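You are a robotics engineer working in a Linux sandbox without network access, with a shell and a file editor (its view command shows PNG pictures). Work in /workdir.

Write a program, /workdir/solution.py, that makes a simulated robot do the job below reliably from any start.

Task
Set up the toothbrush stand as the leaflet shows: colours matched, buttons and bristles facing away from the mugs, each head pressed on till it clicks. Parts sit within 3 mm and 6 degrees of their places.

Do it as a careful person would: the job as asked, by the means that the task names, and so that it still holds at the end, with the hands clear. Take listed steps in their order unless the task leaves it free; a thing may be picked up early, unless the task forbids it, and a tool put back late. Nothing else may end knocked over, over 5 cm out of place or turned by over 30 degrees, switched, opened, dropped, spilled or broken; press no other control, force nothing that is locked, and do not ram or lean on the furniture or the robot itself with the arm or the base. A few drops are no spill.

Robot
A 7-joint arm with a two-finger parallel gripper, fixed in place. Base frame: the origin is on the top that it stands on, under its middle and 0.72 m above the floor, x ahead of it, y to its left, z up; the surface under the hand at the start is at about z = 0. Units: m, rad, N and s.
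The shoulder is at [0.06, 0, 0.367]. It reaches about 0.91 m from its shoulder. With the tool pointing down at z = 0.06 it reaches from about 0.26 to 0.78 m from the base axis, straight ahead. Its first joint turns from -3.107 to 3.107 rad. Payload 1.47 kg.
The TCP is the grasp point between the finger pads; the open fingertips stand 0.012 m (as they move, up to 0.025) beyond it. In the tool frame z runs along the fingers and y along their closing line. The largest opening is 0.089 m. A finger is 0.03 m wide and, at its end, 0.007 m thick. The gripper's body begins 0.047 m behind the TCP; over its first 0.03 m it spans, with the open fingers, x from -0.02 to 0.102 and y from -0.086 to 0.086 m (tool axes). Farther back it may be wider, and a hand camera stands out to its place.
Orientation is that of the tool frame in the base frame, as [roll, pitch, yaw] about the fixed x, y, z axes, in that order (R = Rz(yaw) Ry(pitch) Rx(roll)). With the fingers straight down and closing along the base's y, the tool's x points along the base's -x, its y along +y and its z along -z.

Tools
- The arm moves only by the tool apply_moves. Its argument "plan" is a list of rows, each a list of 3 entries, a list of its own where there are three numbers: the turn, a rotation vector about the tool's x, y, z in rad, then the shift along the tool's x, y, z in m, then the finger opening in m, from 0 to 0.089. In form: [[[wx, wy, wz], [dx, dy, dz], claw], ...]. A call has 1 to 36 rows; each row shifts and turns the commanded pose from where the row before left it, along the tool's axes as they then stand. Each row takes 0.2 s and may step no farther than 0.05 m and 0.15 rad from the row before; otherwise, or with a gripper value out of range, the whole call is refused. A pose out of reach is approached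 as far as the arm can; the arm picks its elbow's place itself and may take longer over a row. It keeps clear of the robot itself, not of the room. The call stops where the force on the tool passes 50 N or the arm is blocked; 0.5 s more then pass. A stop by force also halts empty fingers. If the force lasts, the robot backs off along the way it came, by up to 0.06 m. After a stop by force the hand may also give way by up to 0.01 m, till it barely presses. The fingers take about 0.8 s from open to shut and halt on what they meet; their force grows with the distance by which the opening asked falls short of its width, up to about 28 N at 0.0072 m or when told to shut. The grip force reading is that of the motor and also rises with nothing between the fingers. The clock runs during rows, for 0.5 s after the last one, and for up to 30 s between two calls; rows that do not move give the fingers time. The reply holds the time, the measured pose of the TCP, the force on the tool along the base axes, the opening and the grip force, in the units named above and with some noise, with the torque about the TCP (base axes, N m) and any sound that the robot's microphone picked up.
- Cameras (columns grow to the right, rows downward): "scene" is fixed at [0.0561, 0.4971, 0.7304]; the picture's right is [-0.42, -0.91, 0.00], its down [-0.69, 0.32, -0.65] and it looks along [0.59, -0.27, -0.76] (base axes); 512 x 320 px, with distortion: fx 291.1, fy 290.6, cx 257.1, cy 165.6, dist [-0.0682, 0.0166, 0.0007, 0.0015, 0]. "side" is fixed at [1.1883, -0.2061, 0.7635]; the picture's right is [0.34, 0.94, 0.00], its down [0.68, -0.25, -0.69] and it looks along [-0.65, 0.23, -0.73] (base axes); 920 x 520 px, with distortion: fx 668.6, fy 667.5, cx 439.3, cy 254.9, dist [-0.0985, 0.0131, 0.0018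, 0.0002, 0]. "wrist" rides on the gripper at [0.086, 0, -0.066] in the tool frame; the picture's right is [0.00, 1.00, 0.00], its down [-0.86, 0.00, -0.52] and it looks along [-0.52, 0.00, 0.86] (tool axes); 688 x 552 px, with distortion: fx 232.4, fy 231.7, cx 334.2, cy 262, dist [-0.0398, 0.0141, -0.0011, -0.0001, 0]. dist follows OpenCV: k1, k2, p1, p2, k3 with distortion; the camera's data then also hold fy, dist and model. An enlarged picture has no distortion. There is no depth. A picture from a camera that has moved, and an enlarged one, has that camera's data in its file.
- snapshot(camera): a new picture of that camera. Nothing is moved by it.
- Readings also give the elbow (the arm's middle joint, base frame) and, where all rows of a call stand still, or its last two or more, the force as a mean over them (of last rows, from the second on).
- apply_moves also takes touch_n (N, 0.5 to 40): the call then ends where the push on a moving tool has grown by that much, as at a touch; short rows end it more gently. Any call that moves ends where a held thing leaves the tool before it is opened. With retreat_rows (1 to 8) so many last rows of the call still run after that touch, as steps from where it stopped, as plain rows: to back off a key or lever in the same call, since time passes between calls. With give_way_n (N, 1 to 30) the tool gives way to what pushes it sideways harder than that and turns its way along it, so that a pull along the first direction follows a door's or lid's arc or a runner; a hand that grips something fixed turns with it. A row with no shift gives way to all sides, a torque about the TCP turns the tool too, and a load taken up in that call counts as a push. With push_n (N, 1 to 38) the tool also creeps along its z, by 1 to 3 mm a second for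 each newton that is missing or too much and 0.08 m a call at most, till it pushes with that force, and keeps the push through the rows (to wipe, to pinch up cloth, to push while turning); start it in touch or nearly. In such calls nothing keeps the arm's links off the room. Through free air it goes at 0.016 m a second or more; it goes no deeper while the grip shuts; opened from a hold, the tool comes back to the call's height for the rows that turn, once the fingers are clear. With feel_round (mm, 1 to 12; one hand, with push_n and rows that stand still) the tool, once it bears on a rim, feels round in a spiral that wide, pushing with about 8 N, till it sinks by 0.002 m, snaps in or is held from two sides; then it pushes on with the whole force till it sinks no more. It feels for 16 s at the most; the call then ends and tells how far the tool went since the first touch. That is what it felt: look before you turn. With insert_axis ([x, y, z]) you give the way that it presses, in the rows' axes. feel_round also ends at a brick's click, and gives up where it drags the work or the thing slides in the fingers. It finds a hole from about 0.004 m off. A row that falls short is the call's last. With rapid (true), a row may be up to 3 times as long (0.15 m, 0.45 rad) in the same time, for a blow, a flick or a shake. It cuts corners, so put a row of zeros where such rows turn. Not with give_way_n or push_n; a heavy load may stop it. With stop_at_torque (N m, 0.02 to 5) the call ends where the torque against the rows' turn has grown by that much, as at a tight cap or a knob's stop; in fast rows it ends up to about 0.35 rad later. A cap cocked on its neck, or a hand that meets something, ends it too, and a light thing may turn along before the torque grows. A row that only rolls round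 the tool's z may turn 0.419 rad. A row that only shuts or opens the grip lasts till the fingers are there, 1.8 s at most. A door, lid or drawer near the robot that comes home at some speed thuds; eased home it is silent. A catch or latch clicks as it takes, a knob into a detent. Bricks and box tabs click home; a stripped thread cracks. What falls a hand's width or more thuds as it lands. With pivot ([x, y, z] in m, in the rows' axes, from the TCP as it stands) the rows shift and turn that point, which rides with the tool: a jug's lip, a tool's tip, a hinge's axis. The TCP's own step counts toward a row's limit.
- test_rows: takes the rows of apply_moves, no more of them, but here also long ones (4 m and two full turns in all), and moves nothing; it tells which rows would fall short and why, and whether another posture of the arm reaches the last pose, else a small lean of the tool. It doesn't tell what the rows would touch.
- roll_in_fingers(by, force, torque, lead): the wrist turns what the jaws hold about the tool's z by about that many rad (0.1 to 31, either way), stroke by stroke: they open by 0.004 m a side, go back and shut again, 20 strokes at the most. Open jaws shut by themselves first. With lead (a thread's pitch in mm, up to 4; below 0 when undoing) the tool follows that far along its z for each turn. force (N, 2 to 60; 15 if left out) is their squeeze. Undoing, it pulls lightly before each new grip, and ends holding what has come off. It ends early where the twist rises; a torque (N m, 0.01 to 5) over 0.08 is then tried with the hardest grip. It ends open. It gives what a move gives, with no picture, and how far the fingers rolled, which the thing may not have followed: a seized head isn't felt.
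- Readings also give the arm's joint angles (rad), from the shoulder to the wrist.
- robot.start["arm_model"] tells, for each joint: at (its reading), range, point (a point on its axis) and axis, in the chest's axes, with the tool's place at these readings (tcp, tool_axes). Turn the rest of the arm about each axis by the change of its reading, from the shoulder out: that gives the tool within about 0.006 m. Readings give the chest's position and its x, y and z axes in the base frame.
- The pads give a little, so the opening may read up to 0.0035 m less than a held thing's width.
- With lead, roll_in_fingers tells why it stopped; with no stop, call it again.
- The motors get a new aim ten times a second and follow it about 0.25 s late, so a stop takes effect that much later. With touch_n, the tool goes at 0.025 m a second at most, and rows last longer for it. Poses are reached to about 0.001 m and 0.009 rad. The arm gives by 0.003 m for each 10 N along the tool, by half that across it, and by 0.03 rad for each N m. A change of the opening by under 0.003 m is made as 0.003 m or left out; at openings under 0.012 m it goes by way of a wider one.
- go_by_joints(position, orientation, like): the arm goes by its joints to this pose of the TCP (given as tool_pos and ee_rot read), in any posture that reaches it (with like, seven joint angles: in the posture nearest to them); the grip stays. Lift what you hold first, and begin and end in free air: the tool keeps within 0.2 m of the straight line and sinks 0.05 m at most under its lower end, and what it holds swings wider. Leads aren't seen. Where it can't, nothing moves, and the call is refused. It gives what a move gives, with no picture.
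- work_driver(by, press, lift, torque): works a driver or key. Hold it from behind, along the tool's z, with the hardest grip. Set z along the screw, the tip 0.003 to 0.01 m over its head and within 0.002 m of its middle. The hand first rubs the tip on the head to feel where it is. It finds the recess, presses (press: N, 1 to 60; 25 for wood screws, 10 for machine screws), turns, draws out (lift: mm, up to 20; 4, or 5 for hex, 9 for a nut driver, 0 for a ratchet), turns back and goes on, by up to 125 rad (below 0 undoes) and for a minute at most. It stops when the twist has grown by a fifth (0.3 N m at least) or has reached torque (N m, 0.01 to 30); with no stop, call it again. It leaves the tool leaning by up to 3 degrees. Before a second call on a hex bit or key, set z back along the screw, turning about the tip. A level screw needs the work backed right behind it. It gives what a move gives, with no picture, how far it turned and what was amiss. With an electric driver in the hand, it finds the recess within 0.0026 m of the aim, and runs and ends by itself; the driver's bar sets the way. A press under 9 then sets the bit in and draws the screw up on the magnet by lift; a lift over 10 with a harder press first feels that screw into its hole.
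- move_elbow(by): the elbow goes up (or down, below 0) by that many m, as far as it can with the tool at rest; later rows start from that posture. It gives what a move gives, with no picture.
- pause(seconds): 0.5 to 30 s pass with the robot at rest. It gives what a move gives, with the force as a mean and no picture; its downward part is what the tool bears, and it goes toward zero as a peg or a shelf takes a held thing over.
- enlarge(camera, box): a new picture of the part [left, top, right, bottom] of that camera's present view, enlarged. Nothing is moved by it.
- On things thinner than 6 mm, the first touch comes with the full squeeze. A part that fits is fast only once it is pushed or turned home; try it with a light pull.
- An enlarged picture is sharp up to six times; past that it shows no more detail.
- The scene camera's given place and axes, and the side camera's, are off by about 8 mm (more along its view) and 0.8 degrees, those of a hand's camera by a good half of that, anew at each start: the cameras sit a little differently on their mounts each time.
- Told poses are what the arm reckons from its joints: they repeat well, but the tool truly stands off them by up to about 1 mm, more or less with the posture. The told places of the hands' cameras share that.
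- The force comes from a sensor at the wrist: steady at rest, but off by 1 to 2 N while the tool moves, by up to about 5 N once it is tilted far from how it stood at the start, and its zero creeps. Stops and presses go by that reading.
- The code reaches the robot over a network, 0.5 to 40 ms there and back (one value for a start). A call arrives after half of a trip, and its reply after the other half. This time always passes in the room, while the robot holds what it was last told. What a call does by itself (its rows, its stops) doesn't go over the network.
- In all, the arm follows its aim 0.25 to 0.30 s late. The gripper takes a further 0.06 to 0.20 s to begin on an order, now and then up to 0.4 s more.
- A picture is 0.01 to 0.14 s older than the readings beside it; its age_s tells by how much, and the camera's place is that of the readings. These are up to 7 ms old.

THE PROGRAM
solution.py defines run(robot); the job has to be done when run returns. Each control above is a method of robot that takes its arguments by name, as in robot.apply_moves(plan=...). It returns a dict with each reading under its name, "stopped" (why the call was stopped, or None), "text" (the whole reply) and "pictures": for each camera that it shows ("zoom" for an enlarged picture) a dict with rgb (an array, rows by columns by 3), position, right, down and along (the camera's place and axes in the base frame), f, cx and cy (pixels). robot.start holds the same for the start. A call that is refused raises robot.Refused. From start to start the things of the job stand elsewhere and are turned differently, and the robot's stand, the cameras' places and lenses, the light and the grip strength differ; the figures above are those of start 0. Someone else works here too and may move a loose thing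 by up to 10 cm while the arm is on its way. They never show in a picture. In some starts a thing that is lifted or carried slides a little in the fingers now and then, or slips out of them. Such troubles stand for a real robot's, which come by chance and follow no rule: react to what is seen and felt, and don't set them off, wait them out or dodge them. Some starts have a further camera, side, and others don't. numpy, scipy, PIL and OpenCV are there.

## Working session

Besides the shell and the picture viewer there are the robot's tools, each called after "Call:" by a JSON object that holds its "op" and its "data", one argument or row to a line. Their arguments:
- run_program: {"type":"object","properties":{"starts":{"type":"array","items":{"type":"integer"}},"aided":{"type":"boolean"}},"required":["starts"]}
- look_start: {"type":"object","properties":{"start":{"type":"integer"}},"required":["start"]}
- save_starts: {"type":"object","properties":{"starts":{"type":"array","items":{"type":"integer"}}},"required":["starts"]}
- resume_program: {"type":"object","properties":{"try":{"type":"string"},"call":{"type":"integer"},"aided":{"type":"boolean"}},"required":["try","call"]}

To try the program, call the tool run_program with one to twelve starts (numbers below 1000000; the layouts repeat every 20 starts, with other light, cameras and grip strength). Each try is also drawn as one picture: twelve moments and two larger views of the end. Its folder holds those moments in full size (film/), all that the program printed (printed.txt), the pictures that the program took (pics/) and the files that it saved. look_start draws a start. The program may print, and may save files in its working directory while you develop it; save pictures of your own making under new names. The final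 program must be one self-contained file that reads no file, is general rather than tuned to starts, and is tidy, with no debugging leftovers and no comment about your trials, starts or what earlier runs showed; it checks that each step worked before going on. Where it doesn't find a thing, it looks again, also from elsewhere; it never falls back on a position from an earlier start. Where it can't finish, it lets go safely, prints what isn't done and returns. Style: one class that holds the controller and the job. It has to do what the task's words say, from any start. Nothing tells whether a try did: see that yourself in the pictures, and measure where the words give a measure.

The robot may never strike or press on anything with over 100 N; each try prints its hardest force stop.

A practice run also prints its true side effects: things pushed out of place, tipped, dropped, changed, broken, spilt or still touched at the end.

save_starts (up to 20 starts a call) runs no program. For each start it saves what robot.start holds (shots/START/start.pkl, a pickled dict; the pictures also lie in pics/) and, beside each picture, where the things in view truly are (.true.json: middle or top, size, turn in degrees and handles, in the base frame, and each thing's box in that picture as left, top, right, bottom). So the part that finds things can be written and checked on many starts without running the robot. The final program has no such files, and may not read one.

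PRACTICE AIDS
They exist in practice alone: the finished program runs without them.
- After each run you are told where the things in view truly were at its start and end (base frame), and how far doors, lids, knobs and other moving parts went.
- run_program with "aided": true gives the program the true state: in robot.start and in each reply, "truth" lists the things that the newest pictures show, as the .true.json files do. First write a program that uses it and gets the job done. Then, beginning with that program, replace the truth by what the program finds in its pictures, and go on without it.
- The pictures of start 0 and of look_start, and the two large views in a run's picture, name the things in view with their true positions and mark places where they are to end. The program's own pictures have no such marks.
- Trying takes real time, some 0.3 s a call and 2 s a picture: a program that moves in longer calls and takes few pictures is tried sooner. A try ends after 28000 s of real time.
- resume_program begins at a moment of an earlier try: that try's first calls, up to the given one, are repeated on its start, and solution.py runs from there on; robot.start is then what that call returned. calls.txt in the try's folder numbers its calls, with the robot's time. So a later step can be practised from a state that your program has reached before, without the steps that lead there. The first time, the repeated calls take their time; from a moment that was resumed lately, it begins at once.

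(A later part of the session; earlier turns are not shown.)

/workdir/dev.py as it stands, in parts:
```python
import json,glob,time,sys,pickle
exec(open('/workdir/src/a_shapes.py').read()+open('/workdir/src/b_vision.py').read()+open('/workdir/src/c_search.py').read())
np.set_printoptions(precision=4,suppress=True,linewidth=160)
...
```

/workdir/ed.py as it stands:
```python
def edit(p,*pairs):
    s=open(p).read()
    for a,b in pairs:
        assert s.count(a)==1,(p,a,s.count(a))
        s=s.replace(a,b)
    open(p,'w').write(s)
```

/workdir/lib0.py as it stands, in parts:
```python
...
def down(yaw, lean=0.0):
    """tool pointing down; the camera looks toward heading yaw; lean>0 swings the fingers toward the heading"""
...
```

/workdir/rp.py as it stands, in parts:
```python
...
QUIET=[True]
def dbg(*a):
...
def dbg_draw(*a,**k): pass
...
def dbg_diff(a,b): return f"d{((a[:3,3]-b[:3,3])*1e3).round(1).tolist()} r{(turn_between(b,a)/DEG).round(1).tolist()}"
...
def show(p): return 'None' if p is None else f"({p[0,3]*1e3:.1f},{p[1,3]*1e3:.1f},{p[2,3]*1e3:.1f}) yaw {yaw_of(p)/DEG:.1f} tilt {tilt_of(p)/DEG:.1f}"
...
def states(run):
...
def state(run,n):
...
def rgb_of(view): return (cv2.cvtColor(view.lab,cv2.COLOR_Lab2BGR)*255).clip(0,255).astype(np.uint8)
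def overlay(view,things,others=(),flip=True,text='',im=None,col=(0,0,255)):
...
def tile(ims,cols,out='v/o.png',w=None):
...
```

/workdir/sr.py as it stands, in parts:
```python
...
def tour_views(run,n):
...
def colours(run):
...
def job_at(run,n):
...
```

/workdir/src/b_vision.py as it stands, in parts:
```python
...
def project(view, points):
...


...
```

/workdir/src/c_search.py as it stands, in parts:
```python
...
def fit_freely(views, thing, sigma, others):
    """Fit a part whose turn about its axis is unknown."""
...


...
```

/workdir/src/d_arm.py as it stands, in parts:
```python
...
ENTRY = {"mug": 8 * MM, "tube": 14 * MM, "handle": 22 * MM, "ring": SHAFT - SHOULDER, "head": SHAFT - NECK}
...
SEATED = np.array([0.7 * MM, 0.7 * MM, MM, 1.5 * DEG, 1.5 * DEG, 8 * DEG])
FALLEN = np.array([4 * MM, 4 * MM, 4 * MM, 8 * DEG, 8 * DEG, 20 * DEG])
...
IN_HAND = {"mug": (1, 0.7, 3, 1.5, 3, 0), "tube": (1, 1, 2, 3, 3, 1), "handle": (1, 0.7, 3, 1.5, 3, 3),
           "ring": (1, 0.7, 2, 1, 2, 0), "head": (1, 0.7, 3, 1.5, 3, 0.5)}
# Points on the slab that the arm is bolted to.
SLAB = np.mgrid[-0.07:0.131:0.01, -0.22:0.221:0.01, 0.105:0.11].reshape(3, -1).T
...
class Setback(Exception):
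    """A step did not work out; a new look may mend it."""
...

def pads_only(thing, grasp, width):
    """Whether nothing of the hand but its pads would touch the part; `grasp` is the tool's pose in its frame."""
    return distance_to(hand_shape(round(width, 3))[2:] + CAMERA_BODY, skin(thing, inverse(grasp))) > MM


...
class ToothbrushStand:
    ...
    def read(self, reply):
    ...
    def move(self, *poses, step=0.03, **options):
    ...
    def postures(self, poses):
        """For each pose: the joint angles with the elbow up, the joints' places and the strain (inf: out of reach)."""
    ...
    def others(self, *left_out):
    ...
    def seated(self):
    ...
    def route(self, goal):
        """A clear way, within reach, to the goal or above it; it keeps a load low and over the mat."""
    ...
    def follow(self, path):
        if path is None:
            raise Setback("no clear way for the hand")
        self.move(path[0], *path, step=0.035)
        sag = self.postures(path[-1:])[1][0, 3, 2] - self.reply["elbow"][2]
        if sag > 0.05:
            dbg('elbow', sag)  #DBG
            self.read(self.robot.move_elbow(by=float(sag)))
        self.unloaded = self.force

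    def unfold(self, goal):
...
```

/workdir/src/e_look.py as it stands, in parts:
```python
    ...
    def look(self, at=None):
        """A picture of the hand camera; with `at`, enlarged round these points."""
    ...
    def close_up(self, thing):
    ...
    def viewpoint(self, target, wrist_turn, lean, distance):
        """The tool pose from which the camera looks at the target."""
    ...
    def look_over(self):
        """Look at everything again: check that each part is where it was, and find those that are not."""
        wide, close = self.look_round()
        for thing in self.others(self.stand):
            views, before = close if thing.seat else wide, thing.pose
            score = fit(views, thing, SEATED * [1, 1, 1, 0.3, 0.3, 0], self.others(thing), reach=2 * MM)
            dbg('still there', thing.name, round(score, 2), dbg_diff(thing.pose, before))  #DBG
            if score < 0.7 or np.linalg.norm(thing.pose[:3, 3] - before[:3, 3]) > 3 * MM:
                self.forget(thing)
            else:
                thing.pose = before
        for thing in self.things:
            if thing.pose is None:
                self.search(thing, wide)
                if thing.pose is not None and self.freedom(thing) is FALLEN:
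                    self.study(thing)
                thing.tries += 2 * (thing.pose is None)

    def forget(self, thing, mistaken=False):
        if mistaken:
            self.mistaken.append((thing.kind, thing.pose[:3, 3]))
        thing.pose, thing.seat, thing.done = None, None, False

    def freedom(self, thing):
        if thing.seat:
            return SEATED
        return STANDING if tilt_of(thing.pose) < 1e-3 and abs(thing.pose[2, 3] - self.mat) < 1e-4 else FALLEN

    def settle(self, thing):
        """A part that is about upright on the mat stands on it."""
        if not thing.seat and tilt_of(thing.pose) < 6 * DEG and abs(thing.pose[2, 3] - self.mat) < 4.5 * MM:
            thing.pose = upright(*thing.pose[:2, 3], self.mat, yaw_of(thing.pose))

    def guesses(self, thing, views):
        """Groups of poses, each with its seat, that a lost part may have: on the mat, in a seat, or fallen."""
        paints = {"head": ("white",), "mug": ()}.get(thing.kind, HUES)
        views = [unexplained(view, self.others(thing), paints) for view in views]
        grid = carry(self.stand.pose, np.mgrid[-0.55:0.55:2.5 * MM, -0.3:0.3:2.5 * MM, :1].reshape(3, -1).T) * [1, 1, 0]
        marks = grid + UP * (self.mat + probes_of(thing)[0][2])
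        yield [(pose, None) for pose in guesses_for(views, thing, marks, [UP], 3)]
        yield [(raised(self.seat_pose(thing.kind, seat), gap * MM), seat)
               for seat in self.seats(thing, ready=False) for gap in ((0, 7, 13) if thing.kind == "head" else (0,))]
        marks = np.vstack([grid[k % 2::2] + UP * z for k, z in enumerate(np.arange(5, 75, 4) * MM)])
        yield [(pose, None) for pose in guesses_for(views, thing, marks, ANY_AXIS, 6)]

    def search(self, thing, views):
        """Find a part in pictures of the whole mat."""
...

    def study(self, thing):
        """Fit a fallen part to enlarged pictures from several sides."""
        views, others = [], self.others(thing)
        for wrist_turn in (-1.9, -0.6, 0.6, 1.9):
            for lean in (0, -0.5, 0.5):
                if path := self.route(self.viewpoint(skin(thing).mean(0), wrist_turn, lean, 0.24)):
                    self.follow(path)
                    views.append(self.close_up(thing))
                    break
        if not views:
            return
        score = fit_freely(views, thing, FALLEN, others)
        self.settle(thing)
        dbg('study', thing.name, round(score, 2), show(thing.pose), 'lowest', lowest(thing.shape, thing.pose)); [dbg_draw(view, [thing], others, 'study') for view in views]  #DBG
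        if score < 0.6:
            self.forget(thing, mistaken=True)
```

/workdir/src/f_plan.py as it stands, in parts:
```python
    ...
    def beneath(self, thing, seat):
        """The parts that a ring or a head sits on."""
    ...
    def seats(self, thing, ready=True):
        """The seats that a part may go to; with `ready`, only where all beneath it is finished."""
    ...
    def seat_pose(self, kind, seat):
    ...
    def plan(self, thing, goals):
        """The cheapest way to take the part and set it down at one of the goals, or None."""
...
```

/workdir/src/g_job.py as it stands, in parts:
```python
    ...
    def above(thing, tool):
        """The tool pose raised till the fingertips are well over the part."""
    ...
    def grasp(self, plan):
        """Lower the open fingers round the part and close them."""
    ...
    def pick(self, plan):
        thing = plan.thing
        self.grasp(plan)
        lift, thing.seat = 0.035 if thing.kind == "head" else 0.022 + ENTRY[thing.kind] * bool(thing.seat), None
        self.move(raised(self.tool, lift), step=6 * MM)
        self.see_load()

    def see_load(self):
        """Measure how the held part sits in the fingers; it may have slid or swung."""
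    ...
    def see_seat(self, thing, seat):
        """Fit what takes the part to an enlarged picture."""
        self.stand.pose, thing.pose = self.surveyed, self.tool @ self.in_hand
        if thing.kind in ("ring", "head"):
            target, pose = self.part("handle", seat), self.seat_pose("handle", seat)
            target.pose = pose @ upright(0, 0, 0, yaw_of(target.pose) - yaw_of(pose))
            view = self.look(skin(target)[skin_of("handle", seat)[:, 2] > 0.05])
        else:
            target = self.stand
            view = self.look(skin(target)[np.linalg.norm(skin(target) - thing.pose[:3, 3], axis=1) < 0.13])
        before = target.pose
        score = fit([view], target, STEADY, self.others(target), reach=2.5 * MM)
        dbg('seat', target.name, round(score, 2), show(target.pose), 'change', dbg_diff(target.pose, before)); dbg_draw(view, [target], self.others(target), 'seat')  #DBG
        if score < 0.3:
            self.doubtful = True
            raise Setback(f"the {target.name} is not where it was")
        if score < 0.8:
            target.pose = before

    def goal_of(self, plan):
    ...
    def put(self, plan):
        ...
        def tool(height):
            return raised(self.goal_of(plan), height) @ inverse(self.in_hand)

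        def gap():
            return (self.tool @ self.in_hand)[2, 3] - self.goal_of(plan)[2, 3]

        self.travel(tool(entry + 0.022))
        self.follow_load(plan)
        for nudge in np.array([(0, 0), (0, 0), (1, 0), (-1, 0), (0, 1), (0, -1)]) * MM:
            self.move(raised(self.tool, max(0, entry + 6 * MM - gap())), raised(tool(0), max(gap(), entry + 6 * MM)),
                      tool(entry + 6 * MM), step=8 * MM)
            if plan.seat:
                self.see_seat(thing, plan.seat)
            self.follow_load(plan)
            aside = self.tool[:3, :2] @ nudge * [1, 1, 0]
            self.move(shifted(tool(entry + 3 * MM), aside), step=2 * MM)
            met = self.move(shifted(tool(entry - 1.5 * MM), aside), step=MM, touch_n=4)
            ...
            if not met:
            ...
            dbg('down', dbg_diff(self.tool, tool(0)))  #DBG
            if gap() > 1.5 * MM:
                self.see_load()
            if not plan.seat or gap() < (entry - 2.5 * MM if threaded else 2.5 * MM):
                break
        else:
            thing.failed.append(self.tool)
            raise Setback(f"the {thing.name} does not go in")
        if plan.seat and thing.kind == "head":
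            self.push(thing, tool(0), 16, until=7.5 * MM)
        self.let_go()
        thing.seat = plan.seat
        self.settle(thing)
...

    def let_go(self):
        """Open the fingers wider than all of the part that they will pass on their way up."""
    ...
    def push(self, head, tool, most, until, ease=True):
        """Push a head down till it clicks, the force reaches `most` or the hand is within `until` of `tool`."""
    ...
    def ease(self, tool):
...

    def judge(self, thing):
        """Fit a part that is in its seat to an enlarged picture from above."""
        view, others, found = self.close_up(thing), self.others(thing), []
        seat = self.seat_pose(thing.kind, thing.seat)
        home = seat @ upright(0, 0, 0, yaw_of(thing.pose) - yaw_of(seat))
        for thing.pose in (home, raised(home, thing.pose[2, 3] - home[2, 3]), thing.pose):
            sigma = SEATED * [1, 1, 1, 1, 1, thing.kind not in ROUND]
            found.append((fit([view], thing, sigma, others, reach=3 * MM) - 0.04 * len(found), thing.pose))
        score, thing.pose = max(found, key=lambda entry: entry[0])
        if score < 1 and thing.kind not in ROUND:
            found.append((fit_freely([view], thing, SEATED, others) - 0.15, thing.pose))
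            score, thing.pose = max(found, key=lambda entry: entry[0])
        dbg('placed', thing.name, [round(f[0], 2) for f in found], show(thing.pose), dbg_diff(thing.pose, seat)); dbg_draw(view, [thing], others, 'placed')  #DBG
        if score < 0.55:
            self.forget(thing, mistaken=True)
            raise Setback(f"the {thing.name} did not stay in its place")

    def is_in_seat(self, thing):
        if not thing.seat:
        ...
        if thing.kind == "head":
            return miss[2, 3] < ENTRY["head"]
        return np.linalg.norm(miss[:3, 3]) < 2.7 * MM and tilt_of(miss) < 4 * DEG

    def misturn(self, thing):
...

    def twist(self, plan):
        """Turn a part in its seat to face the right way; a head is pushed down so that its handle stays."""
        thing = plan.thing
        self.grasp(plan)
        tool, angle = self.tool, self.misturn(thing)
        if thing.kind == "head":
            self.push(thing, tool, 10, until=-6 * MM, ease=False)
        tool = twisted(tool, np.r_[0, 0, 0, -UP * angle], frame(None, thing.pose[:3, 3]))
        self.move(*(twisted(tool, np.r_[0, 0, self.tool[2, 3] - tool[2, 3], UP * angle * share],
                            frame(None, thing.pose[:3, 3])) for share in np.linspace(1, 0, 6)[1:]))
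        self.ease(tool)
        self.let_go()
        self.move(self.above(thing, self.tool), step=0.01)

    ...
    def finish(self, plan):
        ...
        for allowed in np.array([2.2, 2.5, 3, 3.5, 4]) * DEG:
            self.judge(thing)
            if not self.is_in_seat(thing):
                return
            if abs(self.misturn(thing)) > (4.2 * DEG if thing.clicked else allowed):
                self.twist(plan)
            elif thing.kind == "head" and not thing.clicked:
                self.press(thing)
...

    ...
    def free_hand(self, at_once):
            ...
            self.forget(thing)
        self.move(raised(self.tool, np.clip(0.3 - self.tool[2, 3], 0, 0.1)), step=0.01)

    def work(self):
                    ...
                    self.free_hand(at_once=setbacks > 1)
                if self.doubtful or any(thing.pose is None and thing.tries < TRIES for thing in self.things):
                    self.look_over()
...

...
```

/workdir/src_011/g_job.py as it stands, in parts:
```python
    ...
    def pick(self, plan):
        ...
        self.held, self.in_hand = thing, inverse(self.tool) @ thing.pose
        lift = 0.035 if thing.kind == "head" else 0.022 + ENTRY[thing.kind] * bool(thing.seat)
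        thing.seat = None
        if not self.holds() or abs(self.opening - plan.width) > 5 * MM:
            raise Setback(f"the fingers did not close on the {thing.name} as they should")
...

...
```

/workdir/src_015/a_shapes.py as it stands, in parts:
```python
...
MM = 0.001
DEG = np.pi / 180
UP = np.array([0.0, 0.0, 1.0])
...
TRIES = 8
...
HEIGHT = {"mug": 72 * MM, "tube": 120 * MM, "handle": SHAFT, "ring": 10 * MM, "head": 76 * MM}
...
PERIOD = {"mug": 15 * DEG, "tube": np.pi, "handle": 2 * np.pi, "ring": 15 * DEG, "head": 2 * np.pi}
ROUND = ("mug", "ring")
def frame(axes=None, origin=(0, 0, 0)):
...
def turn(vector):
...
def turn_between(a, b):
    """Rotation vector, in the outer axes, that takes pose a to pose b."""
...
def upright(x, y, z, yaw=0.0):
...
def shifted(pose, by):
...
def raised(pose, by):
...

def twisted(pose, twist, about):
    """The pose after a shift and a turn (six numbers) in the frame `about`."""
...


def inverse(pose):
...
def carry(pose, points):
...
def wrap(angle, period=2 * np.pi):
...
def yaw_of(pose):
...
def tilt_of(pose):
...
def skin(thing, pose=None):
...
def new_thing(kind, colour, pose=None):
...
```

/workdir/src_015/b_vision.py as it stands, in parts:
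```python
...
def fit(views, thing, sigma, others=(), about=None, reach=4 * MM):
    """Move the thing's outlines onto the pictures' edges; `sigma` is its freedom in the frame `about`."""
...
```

```bash
cd /workdir && cat > t33.py <<'E'
from sr import *
part=int(sys.argv[1])
for run in sorted(os.path.basename(d) for p in ('014','016') for d in glob.glob(f'runs/{p}_start*'))[part::2]:
    if '414' in run or '403' in run: continue
    S=states(run); ks=sorted(S)[-10:]; views=[state(run,k)[1] for k in ks if 'zoom' in S[k]['file']]
    j,_=state(run,ks[-1]); j.stand=new_thing('stand',colours(run),j.stand.pose); out=[]; t0=time.time()
    for t in j.things:
        if t.done and t.kind not in ROUND:
            b=t.pose; s=fit_freely(views,t,SEATED,j.others(t)); out.append(f'{t.kind[:2]} {wrap(yaw_of(b)-yaw_of(j.stand.pose),PERIOD[t.kind])/DEG:.0f}>{j.misturn(t)/DEG:.0f}/{np.linalg.norm(carry(t.pose,UP*HEIGHT[t.kind]/2)-carry(b,UP*HEIGHT[t.kind]/2))*1e3:.1f}'); t.pose=b
    print(run[-3:],len(views),' '.join(out),f'{time.time()-t0:.0f}s',flush=True)
E
(python3 t33.py 0 & python3 t33.py 1; wait)
```

```text
203 4 ha -0>1/0.4 ha -1>-0/0.5 ha 0>1/2.0 ha 0>0/0.8 tu -0>-1/0.4 he -2>-2/0.8 he -1>-1/0.9 he 2>0/0.3 he 1>1/0.4 5s
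201 4 ha -0>2/1.8 ha 0>1/0.6 ha -0>-1/1.4 ha -0>-1/1.2 tu -0>-0/1.4 he 0>0/1.0 he -2>2/0.9 he -1>-1/1.4 he 1>-0/2.1 5s
204 4 ha -0>-0/0.9 ha 1>1/1.3 ha -1>-0/0.4 ha -1>-1/1.2 he -2>-2/0.5 he -0>-1/0.4 he -0>-1/0.4 4s
205 4 ha -0>-1/0.9 ha 0>-1/1.1 ha -0>-0/1.0 ha -0>-1/1.5 tu -0>-0/1.1 he 0>0/0.6 he -2>-2/1.0 he -1>-2/0.7 he 1>1/1.2 5s
206 4 ha -0>-0/0.4 ha -0>0/0.6 ha 0>0/1.4 ha 0>0/0.6 tu -1>-1/0.5 he 1>-0/1.5 he 1>2/0.9 he 1>1/1.2 he -1>-2/1.1 5s
207 4 ha 0>0/0.7 ha -0>-0/0.9 ha -0>-0/0.3 ha 0>1/0.4 tu -0>-1/0.8 he 1>0/0.5 he 0>1/0.3 he -1>-0/1.0 he 1>-0/1.2 5s
208 4 ha -0>-2/0.3 ha -0>-1/1.4 ha -0>-1/0.7 ha -1>-2/1.3 tu 0>-1/0.7 he -0>1/0.8 he -1>-1/1.5 he 3>1/0.9 he -2>-4/1.7 5s
209 4 ha 0>0/0.4 ha -0>-1/0.4 ha 0>0/0.2 ha -0>-0/0.6 tu -0>-1/0.4 he 3>4/1.0 he 4>3/1.2 he -1>-1/1.5 he 0>-0/1.1 5s
210 4 ha 0>0/1.1 ha 0>0/0.6 ha -1>-1/0.8 ha -0>-0/0.7 tu -0>-1/0.8 he -2>-1/1.8 he -3>-4/1.2 he 1>0/1.1 he 1>-0/0.5 5s
212 4 ha -0>-0/0.8 ha 1>1/0.6 ha 1>1/1.0 ha -1>-1/1.0 tu -1>-2/0.2 he 2>1/0.4 he -0>2/0.6 he -2>-2/0.8 he 1>-1/1.0 5s
218 4 ha -0>0/0.7 ha 1>1/0.5 ha 0>0/0.2 ha 0>1/0.5 tu 0>-1/0.4 he -3>-4/0.6 he 2>2/0.9 he -0>-1/0.7 he -1>-1/0.9 5s
402 4 ha -1>-1/0.7 ha -1>-1/0.4 ha -1>-1/0.7 ha -1>-0/0.5 tu -0>-1/0.5 he -3>-3/0.6 he 4>2/0.7 he -1>-0/0.7 he 2>1/1.1 5s
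411 4 ha -0>-1/1.0 ha 0>-0/1.0 ha 0>-0/1.0 ha 0>0/0.8 tu -1>-2/1.6 he 1>0/0.8 he -1>-3/1.9 he -2>-2/2.1 4s
404 4 ha 0>-1/0.7 ha 0>0/0.8 ha 1>0/0.8 ha 0>1/1.1 tu -1>-1/0.4 he -3>-1/0.6 he 3>3/0.5 he -2>-2/1.8 he -1>-1/0.4 5s
413 4 ha -0>-2/0.5 ha 0>0/0.2 ha -0>-0/0.9 ha 0>1/0.4 tu -0>-1/0.6 he -0>-0/1.0 he 2>0/0.7 he -3>-3/0.7 he -1>-1/0.9 5s
412 4 ha 0>0/1.9 ha 0>0/1.0 ha 0>1/0.6 ha 0>-0/0.5 tu -0>-1/0.7 he 2>4/1.1 he 2>-0/1.1 he -0>-1/0.8 he 2>1/0.9 5s
415 4 ha -0>-40/1.1 ha -0>0/1.1 ha 1>0/0.6 ha 0>1/1.1 tu -1>-1/1.1 he -0>-0/0.6 he 1>-0/0.8 he 3>3/1.2 he -0>0/0.9 5s
416 4 ha 0>0/1.2 ha -0>0/1.2 ha 0>0/0.7 ha 0>1/1.5 tu 0>-1/1.1 he -2>-2/2.4 he 1>4/1.0 he 2>-0/0.9 he 1>-0/1.5 5s
417 4 ha -0>-1/1.4 ha 0>1/0.6 ha -1>-1/0.4 ha -1>0/1.3 tu 0>-1/1.1 he -1>-4/0.5 he 1>2/0.7 he -1>-2/0.8 he 1>1/0.9 5s
418 4 ha 0>1/0.6 ha 0>-0/0.6 ha -2>-1/0.6 ha -0>1/0.9 tu 0>-1/0.7 he -2>-3/1.4 he 3>2/0.2 he -0>0/1.0 he -2>-2/0.8 5s
419 4 ha -0>1/0.7 ha 0>1/1.2 ha 0>1/0.6 ha -0>0/1.0 tu 1>0/1.8 he 2>2/0.8 he -1>-0/1.1 he 1>-0/0.8 he -1>-3/0.8 5s
```

```bash
cd /workdir && cp -r src src_016 && cat > e1.py <<'E'
from ed import edit
edit('src/a_shapes.py',
('''def twisted(pose''','''def leaning(pose, angle):
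    """The pose tipped about its origin toward six sides."""
    return [pose @ frame(turn(turn(UP * side * DEG) @ [angle, 0, 0])) for side in range(0, 360, 60)]


def twisted(pose'''))
edit('src/d_arm.py',
('"head": (1, 0.7, 3, 1.5, 3, 0.5)}','"head": (0.7, 0.7, 3, 1.5, 0.5, 0.5)}'),
('''def pads_only(''','''def poses_in_seat(kind, home):
    """The poses that a part may have in its seat: a tall one may lean, and a loose head stands higher."""
    if kind == "head":
        return [home, raised(home, 6 * MM), *leaning(raised(home, 10 * MM), 6 * DEG)]
    return [home] if kind in ROUND else [home, *leaning(home, 3 * DEG)]


def pads_only('''),
('''        sag = self.postures(path[-1:])[1][0, 3, 2] - self.reply["elbow"][2]
        if sag > 0.05:
            dbg('elbow', sag)  #DBG
            self.read(self.robot.move_elbow(by=float(sag)))
        self.unloaded = self.force
''','''        self.raise_elbow()
        self.unloaded = self.force

    def raise_elbow(self):
        """The arm picks its own posture; bring the elbow back up to where the plans take it to be."""
        sag = self.postures([self.tool])[1][0, 3, 2] - self.reply["elbow"][2]
        if sag > 0.05:
            dbg('elbow', sag)  #DBG
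            with suppress(self.robot.Refused):
                self.read(self.robot.move_elbow(by=float(sag)))
'''))
edit('src/e_look.py',
('''        for thing in self.others(self.stand):
            views, before = close if thing.seat else wide, thing.pose
            score = fit(views, thing, SEATED * [1, 1, 1, 0.3, 0.3, 0], self.others(thing), reach=2 * MM)
            dbg('still there', thing.name, round(score, 2), dbg_diff(thing.pose, before))  #DBG
            if score < 0.7 or np.linalg.norm(thing.pose[:3, 3] - before[:3, 3]) > 3 * MM:
                self.forget(thing)
            else:
                thing.pose = before
        for thing in self.things:
            if thing.pose is None:
                self.search(thing, wide)
                if thing.pose is not None and self.freedom(thing) is FALLEN:
                    self.study(thing)
                thing.tries += 2 * (thing.pose is None)
''','''        for thing in self.others(self.stand):
            self.confirm(thing, close if thing.seat else wide)
        self.find_lost(wide)
        for spot in OUTSKIRTS:
            if self.lost():
                self.find_lost(self.circle(carry(self.stand.pose, (*spot, 0)), 0.33))
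        for thing in self.lost():
            thing.tries += 3

    def lost(self):
        return [thing for thing in self.things if thing.pose is None and thing.tries < TRIES]

    def find_lost(self, views):
        for thing in self.lost() if len(views) > 1 else ():
            self.search(thing, views)
            if thing.pose is not None and self.freedom(thing) is FALLEN:
                self.study(thing)

    def confirm(self, thing, views):
        """Check a part against pictures of the whole mat; a finished one must still face the right way."""
        before, others, sigma = thing.pose, self.others(thing), SEATED * [1, 1, 1, 0.3, 0.3, 1]
        if thing.done:
            score = fit_freely(views, thing, sigma, others)
        else:
            score = fit(views, thing, sigma * [1, 1, 1, 1, 1, 0], others, reach=2 * MM)
        dbg('still there', thing.name, round(score, 2), dbg_diff(thing.pose, before))  #DBG
        if score < 0.7 or np.linalg.norm(thing.pose[:3, 3] - before[:3, 3]) > 3 * MM:
            self.forget(thing)
        elif thing.done and abs(self.misturn(thing)) > 5 * DEG:
            heads = [other for other in self.seated() if (other.kind, other.seat) == ("head", thing.seat)]
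            (heads or [thing])[0].done = False
        else:
            thing.pose = before
'''),
('''        yield [(raised(self.seat_pose(thing.kind, seat), gap * MM), seat)
               for seat in self.seats(thing, ready=False) for gap in ((0, 7, 13) if thing.kind == "head" else (0,))]
''','''        yield [(pose, seat) for seat in self.seats(thing, ready=False)
               for pose in poses_in_seat(thing.kind, self.seat_pose(thing.kind, seat))]
'''),
('''        grid = carry(self.stand.pose, np.mgrid[-0.55:0.55:2.5 * MM, -0.3:0.3:2.5 * MM, :1].reshape(3, -1).T) * [1, 1, 0]
''','''        grid = carry(self.stand.pose, np.mgrid[-0.6:0.6:2.5 * MM, -0.4:0.4:2.5 * MM, :1].reshape(3, -1).T) * [1, 1, 0]
'''),
('''    def study(self, thing):
        """Fit a fallen part to enlarged pictures from several sides."""
        views, others = [], self.others(thing)
        for wrist_turn in (-1.9, -0.6, 0.6, 1.9):
            for lean in (0, -0.5, 0.5):
                if path := self.route(self.viewpoint(skin(thing).mean(0), wrist_turn, lean, 0.24)):
                    self.follow(path)
                    views.append(self.close_up(thing))
                    break
        if not views:
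''','''    def circle(self, target, distance, thing=None):
        """Pictures of a place from several sides; with a thing, enlarged round it."""
        views = []
        for side in (-1.9, -0.6, 0.6, 1.9):
            for wrist_turn, lean in product((side, side + 0.6 * np.sign(side)), (0, -0.5, 0.5)):
                if path := self.route(self.viewpoint(target, wrist_turn, lean, distance)):
                    self.follow(path)
                    views.append(self.close_up(thing) if thing else self.look())
                    break
        return views

    def study(self, thing):
        """Fit a fallen part to enlarged pictures from several sides."""
        views, others = self.circle(skin(thing).mean(0), 0.24, thing), self.others(thing)
        if not views:
'''))
edit('src/d_arm.py',
('''# Points on the slab''','''# Places round the stand, in its frame, where a part that has rolled away is looked for.
OUTSKIRTS = ((-0.36, 0), (0, -0.22), (0.38, 0), (0, 0.14), (-0.3, -0.26), (0.3, -0.26))
# Points on the slab'''))
edit('src/g_job.py',
('''        if score < 0.3:
            self.doubtful = True
            raise Setback(f"the {target.name} is not where it was")
        if score < 0.8:
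            target.pose = before
''','''        if score < 0.9:
            target.pose = before
            if target is not self.stand:
                self.judge(target, view)
            elif score < 0.3:
                self.doubtful = True
                raise Setback("the stand is not where it was")
'''),
('''[(0, 0), (0, 0), (1, 0), (-1, 0), (0, 1), (0, -1)]) * MM:''','''[(0, 0), (0, 0), (1, 0), (-1, 0), (0, 1), (0, -1), (2, 0), (-2, 0)]) * MM:'''),
('''            if gap() > 1.5 * MM:
                self.see_load()
            if not plan.seat or gap() < (entry - 2.5 * MM if threaded else 2.5 * MM):
                break
''','''            if plan.seat and thing.kind == "head" and gap() < entry - 2 * MM:
                self.push(thing, shifted(tool(0), aside), 10, until=4 * MM)
            if gap() > 1.5 * MM:
                self.see_load()
            if not plan.seat or thing.clicked or gap() < (entry - 7 * MM if threaded else 2.5 * MM):
                break
'''),
('''        if plan.seat and thing.kind == "head":
            self.push(thing, tool(0), 16, until=7.5 * MM)
        self.let_go()
        thing.seat''','''        self.let_go()
        thing.seat'''),
('''        lift, thing.seat = 0.035 if thing.kind == "head" else 0.022 + ENTRY[thing.kind] * bool(thing.seat), None
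''','''        lift = 0.035 if thing.kind == "head" else 0.022 + ENTRY[thing.kind] * bool(thing.seat)
        thing.seat, thing.clicked = None, False
'''),
('''    def judge(self, thing):
        """Fit a part that is in its seat to an enlarged picture from above."""
        view, others, found = self.close_up(thing), self.others(thing), []
        seat = self.seat_pose(thing.kind, thing.seat)
        home = seat @ upright(0, 0, 0, yaw_of(thing.pose) - yaw_of(seat))
        for thing.pose in (home, raised(home, thing.pose[2, 3] - home[2, 3]), thing.pose):
            sigma = SEATED * [1, 1, 1, 1, 1, thing.kind not in ROUND]
            found.append((fit([view], thing, sigma, others, reach=3 * MM) - 0.04 * len(found), thing.pose))
        score, thing.pose = max(found, key=lambda entry: entry[0])
        if score < 1 and thing.kind not in ROUND:
            found.append((fit_freely([view], thing, SEATED, others) - 0.15, thing.pose))
            score, thing.pose = max(found, key=lambda entry: entry[0])
        dbg('placed', thing.name, [round(f[0], 2) for f in found], show(thing.pose), dbg_diff(thing.pose, seat)); dbg_draw(view, [thing], others, 'placed')  #DBG
        if score < 0.55:
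''','''    def judge(self, thing, view):
        """Fit a part that is in its seat to an enlarged picture."""
        others, seat, found = self.others(thing), self.seat_pose(thing.kind, thing.seat), []
        home, *rest = poses_in_seat(thing.kind, seat @ upright(0, 0, 0, yaw_of(thing.pose) - yaw_of(seat)))
        likely = [home, raised(home, thing.pose[2, 3] - home[2, 3]), thing.pose]
        sigma = SEATED * [1, 1, 1, 1, 1, thing.kind not in ROUND]
        for starts in (likely, rest):
            for thing.pose in starts:
                found.append((fit([view], thing, sigma, others, reach=3 * MM) - 0.04 * min(len(found), 3), thing.pose))
            score, thing.pose = max(found, key=lambda entry: entry[0])
            if score > 1:
                break
        else:
            best, turned = thing.pose, fit_freely([view], thing, SEATED, others) - 0.15
            score, thing.pose = (turned, thing.pose) if turned > max(score, 0.95) else (score, best)
        dbg('placed', thing.name, [round(f[0], 2) for f in found], round(score, 2), show(thing.pose), dbg_diff(thing.pose, seat)); dbg_draw(view, [thing], others, 'placed')  #DBG
        if score < 0.7:
'''),
('''            return miss[2, 3] < ENTRY["head"]
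        return np.linalg.norm(miss[:3, 3]) < 2.7 * MM and tilt_of(miss) < 4 * DEG
''','''            return miss[2, 3] < ENTRY["head"] - 7 * MM
        middle = UP * HEIGHT[thing.kind] / 2
        return np.linalg.norm(carry(miss, middle) - middle) < 2.8 * MM and tilt_of(miss) < 4 * DEG
'''),
('''    def twist(self, plan):
        """Turn a part in its seat to face the right way; a head is pushed down so that its handle stays."""
        thing = plan.thing
        self.grasp(plan)
        tool, angle = self.tool, self.misturn(thing)
        if thing.kind == "head":
            self.push(thing, tool, 10, until=-6 * MM, ease=False)
        tool = twisted(tool, np.r_[0, 0, 0, -UP * angle], frame(None, thing.pose[:3, 3]))
        self.move(*(twisted(tool, np.r_[0, 0, self.tool[2, 3] - tool[2, 3], UP * angle * share],
                            frame(None, thing.pose[:3, 3])) for share in np.linspace(1, 0, 6)[1:]))
        self.ease(tool)
        self.let_go()
''','''    def twist(self, plan, target):
        """Turn a part in its seat, or a handle by its head; a head turns alone where it presses its handle down."""
        thing = plan.thing
        self.grasp(plan)
        tool, axis = self.tool, frame(None, thing.pose[:3, 3])
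        angle = wrap(self.wrist_turn(tool) + self.misturn(target)) - self.wrist_turn(tool)
        if target is not thing:
            angle = np.clip(self.misturn(target), -25 * DEG, 25 * DEG)
            target.pose = target.pose @ upright(0, 0, 0, -angle)
            self.move(raised(tool, 1.5 * MM))
        elif thing.kind == "head":
            self.push(thing, tool, 10, until=-6 * MM, ease=False)
        rise = self.tool[2, 3] - tool[2, 3]
        self.move(*(twisted(tool, np.r_[0, 0, rise, -UP * angle * share], axis) for share in np.linspace(0.2, 1, 5)))
        self.ease(twisted(tool, np.r_[0, 0, 0, -UP * angle], axis))
        self.let_go()
'''),
('''            self.judge(thing)
            if not self.is_in_seat(thing):
                return
            if abs(self.misturn(thing)) > (4.2 * DEG if thing.clicked else allowed):
                self.twist(plan)
''','''            self.judge(thing, self.close_up(thing))
            if not self.is_in_seat(thing):
                return
            askew = [part for part in self.beneath(thing, thing.seat) if thing.clicked and abs(self.misturn(part)) > 5 * DEG]
            if abs(self.misturn(thing)) > (4.2 * DEG if thing.clicked else allowed):
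                askew.insert(0, thing)
            if askew and np.linalg.norm(turn_between(self.tool, thing.pose @ plan.grasp)) > 20 * DEG:
                return
            if askew:
                self.twist(plan, askew[0])
'''),
('''        self.move(raised(self.tool, np.clip(0.3 - self.tool[2, 3], 0, 0.1)), step=0.01)
''','''        self.raise_elbow()
        self.move(raised(self.tool, np.clip(0.3 - self.tool[2, 3], 0, 0.1)), step=0.01)
'''),
('''self.doubtful or any(thing.pose is None and thing.tries < TRIES for thing in self.things):''','''self.doubtful or self.lost():'''))
E
python3 e1.py && cat > t34.py <<'E'
from sr import *
for run,n in (('016_start415',420),('016_start415',434),('016_start415',450),('016_start415',483),('016_start403',401),('016_start403',358),('016_start403',344),('016_start411',331),('015_start313',837),('016_start403',389)):
    j,v=state(run,n); j.stand=new_thing('stand',colours(run),j.stand.pose)
    t=j.part('handle','yellow') if n==389 else min([t for t in j.things if t.kind=='head' and t.seat],key=lambda t:np.linalg.norm(t.pose[:2,3]-j.tool[:2,3]))
    if n==389: t.pose=j.seat_pose('handle','yellow')
    QUIET[0]=False
    try: j.judge(t,v); print('   ',run,n,j.is_in_seat(t))
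    except Setback as e: print('   ',run,n,e)
E
python3 t34.py
```

```text
placed head [0.51, 0.5, 0.46, 0.42, 0.22, 0.35, 0.46, 0.16, 0.35, 0.44] 0.51 (594.3,-203.5,158.6) yaw 124.7 tilt 1.0 d[-1.6, 0.7, 0.8] r[-0.7, 0.7, -10.0]
    016_start415 420 the head did not stay in its place
placed head [0.56, 0.32, 0.35, 0.3, 0.3, 0.35, 0.31, 0.25, 0.5, 0.43] 0.56 (593.2,-203.2,158.9) yaw 130.4 tilt 5.1 d[-2.7, 1.0, 1.1] r[3.0, 4.1, -4.3]
    016_start415 434 the head did not stay in its place
placed head [0.58, 0.55, 0.38, 0.46, 0.11, 0.34, 0.32, 0.36, 0.36, 0.45] 0.58 (594.3,-203.1,158.6) yaw 134.6 tilt 2.0 d[-1.6, 1.1, 0.8] r[-0.4, 1.9, -0.1]
    016_start415 450 the head did not stay in its place
placed head [0.8, 0.76, 0.7, 0.6, 0.55, 0.49, 0.53, 0.45, 0.18, 0.43] 1.37 (595.3,-203.4,156.9) yaw -97.2 tilt 0.8 d[-0.6, 0.8, -0.9] r[-0.2, -0.9, 128.2]
    016_start415 483 True
placed head [0.52, 0.32, 0.17, 0.23, 0.15, 0.05, -0.05, 0.27, 0.05, 0.1] 0.52 (327.9,-309.1,158.2) yaw 73.4 tilt 3.9 d[-0.8, -3.5, 0.2] r[-3.1, 2.3, -16.3]
    016_start403 401 the head did not stay in its place
placed head [0.37, 0.42, 0.55, 0.33, 0.33, 0.37, 0.23, 0.25, 0.44, 0.51] 0.55 (326.0,-306.1,169.9) yaw 101.1 tilt 10.5 d[-1.6, 0.3, 12.1] r[9.0, 5.4, 11.4]
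    016_start403 358 the head did not stay in its place
placed head [0.49, 0.42, 0.82, 0.39, 0.33, 0.57, 0.33, 0.16, 0.45, 0.65] 1.0 (326.9,-306.5,171.5) yaw 79.0 tilt 8.8 d[-0.8, -0.1, 13.6] r[6.9, 5.5, -10.7]
    016_start403 344 False
placed head [0.22, 0.06, 0.05, 0.02, 0.12, 0.28, 0.03, -0.03, -0.02, 0.03] 0.28 (415.8,121.5,167.5) yaw 144.1 tilt 6.0 d[0.9, 0.5, 9.1] r[-5.1, -3.4, 8.9]
    016_start411 331 the head did not stay in its place
placed head [0.45, 0.83, 0.76, 0.74, 0.79, 0.23, 0.15, 0.23, 0.14, 0.21] 0.83 (511.1,-118.9,162.0) yaw 128.3 tilt 1.6 d[-0.4, -0.1, 4.9] r[-0.5, -1.3, -6.3]
    015_start313 837 True
placed yellow handle [0.33, 0.29, 0.25, 0.19, 0.39, 0.33, 1.5, 0.44, 0.42] 1.5 (328.3,-306.6,26.0) yaw 89.6 tilt 4.8 d[-0.3, -0.9, -0.0] r[-1.0, -4.7, -0.1]
    016_start403 389 False
```

```bash
cd /workdir && cat > t35.py <<'E'
from sr import *
ims=[]
for run,n in (('016_start415',420),('016_start403',358)):
    j,v=state(run,n); j.stand=new_thing('stand',colours(run),j.stand.pose)
    t=min([t for t in j.things if t.kind=='head' and t.seat],key=lambda t:np.linalg.norm(t.pose[:2,3]-j.tool[:2,3]))
    seat=j.seat_pose('head',t.seat); others=j.others(t); R=[]
    for gap in (4,8,12):
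        for a in (4,8,12):
            for side in range(0,360,30):
                tip=frame(None,UP*(19-gap)*MM); t.pose=raised(seat,gap*MM)@tip@frame(turn(turn(UP*side*DEG)@[a*DEG,0,0]))@inverse(tip)
                s=fit([v],t,SEATED*[1.5,1.5,2,1.5,1.5,1],others,reach=3*MM); R.append((s,gap,a,side,t.pose))
    R.sort(key=lambda r:-r[0])
    for r in R[:8]: print(round(r[0],2),r[1:4],dbg_diff(r[4],seat))
    t.pose=R[0][4]; ims.append(overlay(v,[t],others))
tile(ims,2,w=688)
E
python3 t35.py
```

```text
1.25 (8, 12, 90) d[0.2, -0.4, 14.0] r[-6.7, -5.3, -9.7]
1.25 (8, 8, 90) d[0.2, -0.4, 14.1] r[-6.7, -5.2, -9.7]
1.24 (4, 12, 90) d[0.1, -0.3, 13.5] r[-6.8, -5.3, -9.8]
1.23 (12, 12, 90) d[0.3, -0.4, 14.7] r[-6.6, -5.2, -9.7]
1.23 (12, 8, 60) d[0.3, -0.4, 14.7] r[-6.6, -5.2, -9.7]
1.23 (12, 8, 90) d[0.3, -0.4, 14.7] r[-6.6, -5.2, -9.7]
0.79 (8, 12, 60) d[-0.7, -0.1, 9.6] r[-8.9, -3.6, -7.5]
0.78 (4, 12, 60) d[-0.6, -0.8, 6.9] r[-10.0, -4.0, -3.6]
1.47 (4, 8, 240) d[-1.5, 0.3, 11.9] r[6.7, 3.2, -19.1]
1.47 (12, 12, 270) d[-1.2, 0.1, 12.7] r[6.7, 3.4, -18.8]
1.44 (4, 12, 240) d[-1.6, 0.4, 11.7] r[6.7, 3.1, -18.3]
1.43 (8, 8, 270) d[-1.4, 0.2, 12.2] r[6.7, 3.3, -18.6]
1.42 (8, 12, 270) d[-1.4, 0.2, 12.2] r[6.7, 3.3, -18.5]
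0.75 (12, 8, 270) d[-1.0, -0.0, 13.3] r[6.9, 2.7, -8.2]
0.74 (8, 8, 240) d[-1.2, 0.1, 12.8] r[7.0, 2.1, -2.9]
0.73 (4, 8, 210) d[-1.7, 0.4, 11.4] r[7.4, 1.8, 6.3]
```

View /workdir/v/o.png

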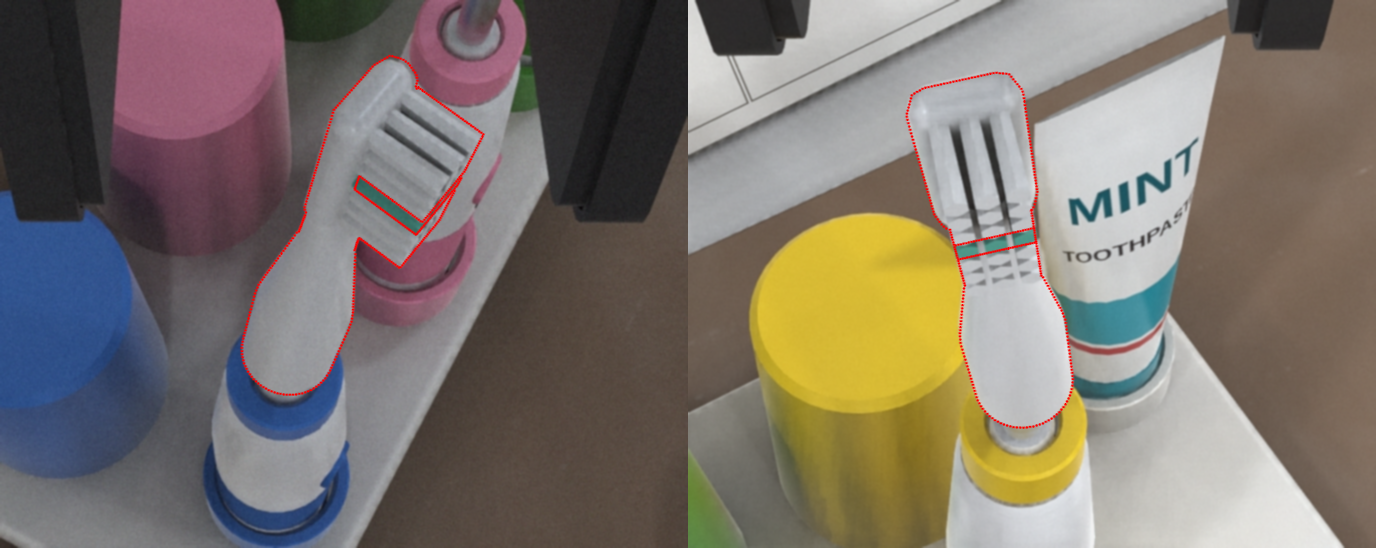

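```bash
cd /workdir && cat > e2.py <<'E'
from ed import edit
edit('src/a_shapes.py',('toward six sides."""','toward every side."""'),('for side in range(0, 360, 60)]','for side in range(0, 360, 30)]'))
edit('src/d_arm.py',('*leaning(raised(home, 10 * MM), 6 * DEG)]','*leaning(raised(home, 13 * MM), 8 * DEG)]'),('*leaning(home, 3 * DEG)]','*leaning(home, 4 * DEG)]'))
edit('src/g_job.py',('''            if target is not self.stand:
                self.judge(target, view)
            elif score < 0.3:
''','''            if target is not self.stand:
                self.judge(target, view)
                if not self.is_in_seat(target):
                    target.done = False
                    raise Setback(f"the {target.name} leans in its socket")
            elif score < 0.3:
'''))
E
python3 e2.py; python3 t34.py | cut -c1-20,110-; python3 - <<'E'
import sys; sys.path.insert(0,'/workdir')
from sr import *
run='016_start413'; views=tour_views(run,70); j=job_at(run,70); t=j.part('mug','green')
ims=[]
for v in views:
    im=rgb_of(v); p=project(v,np.array([[0.749,-0.374,0.03]]))[0]; cv2.circle(im,tuple(p.astype(int)),30,(0,0,255),2); ims.append(im[::-1,::-1])
tile(ims,3,w=600)
E
```

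```text
placed head [0.51, 0(596.1,-204.6,171.8) yaw 124.9 tilt 8.5 d[0.2, -0.4, 14.0] r[-6.7, -5.2, -9.7]
    016_start415 420
placed head [0.56, 06 (593.2,-203.2,158.9) yaw 130.4 tilt 5.1 d[-2.7, 1.0, 1.1] r[3.0, 4.1, -4.3]
    016_start415 434
placed head [0.58, 00.58 (594.3,-203.1,158.6) yaw 134.6 tilt 2.0 d[-1.6, 1.1, 0.8] r[-0.4, 1.9, -0.1]
    016_start415 450
placed head [0.8, 0.7 (595.3,-203.4,156.9) yaw -97.2 tilt 0.8 d[-0.6, 0.8, -0.9] r[-0.2, -0.9, 128.2]
    016_start415 483
placed head [0.52, 0] 0.52 (327.9,-309.1,158.2) yaw 73.4 tilt 3.9 d[-0.8, -3.5, 0.2] r[-3.1, 2.3, -16.3]
    016_start403 401
placed head [0.37, 01.35 (326.6,-306.4,171.0) yaw 70.8 tilt 7.5 d[-1.1, 0.0, 13.1] r[6.7, 3.4, -18.8]
    016_start403 358
placed head [0.49, 00 (326.9,-306.5,171.5) yaw 79.0 tilt 8.8 d[-0.8, -0.1, 13.6] r[6.9, 5.5, -10.7]
    016_start403 344
placed head [0.22, 0 0.27 (415.5,122.3,170.7) yaw 137.8 tilt 8.2 d[0.6, 1.3, 12.3] r[-8.2, 1.7, 2.6]
    016_start411 331
placed head [0.45, 083 (511.1,-118.9,162.0) yaw 128.3 tilt 1.6 d[-0.4, -0.1, 4.9] r[-0.5, -1.3, -6.3]
    015_start313 837
placed yellow handle5 (328.3,-306.6,26.0) yaw 89.6 tilt 4.8 d[-0.3, -0.9, -0.0] r[-1.0, -4.7, -0.1]
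    016_start403 389
```

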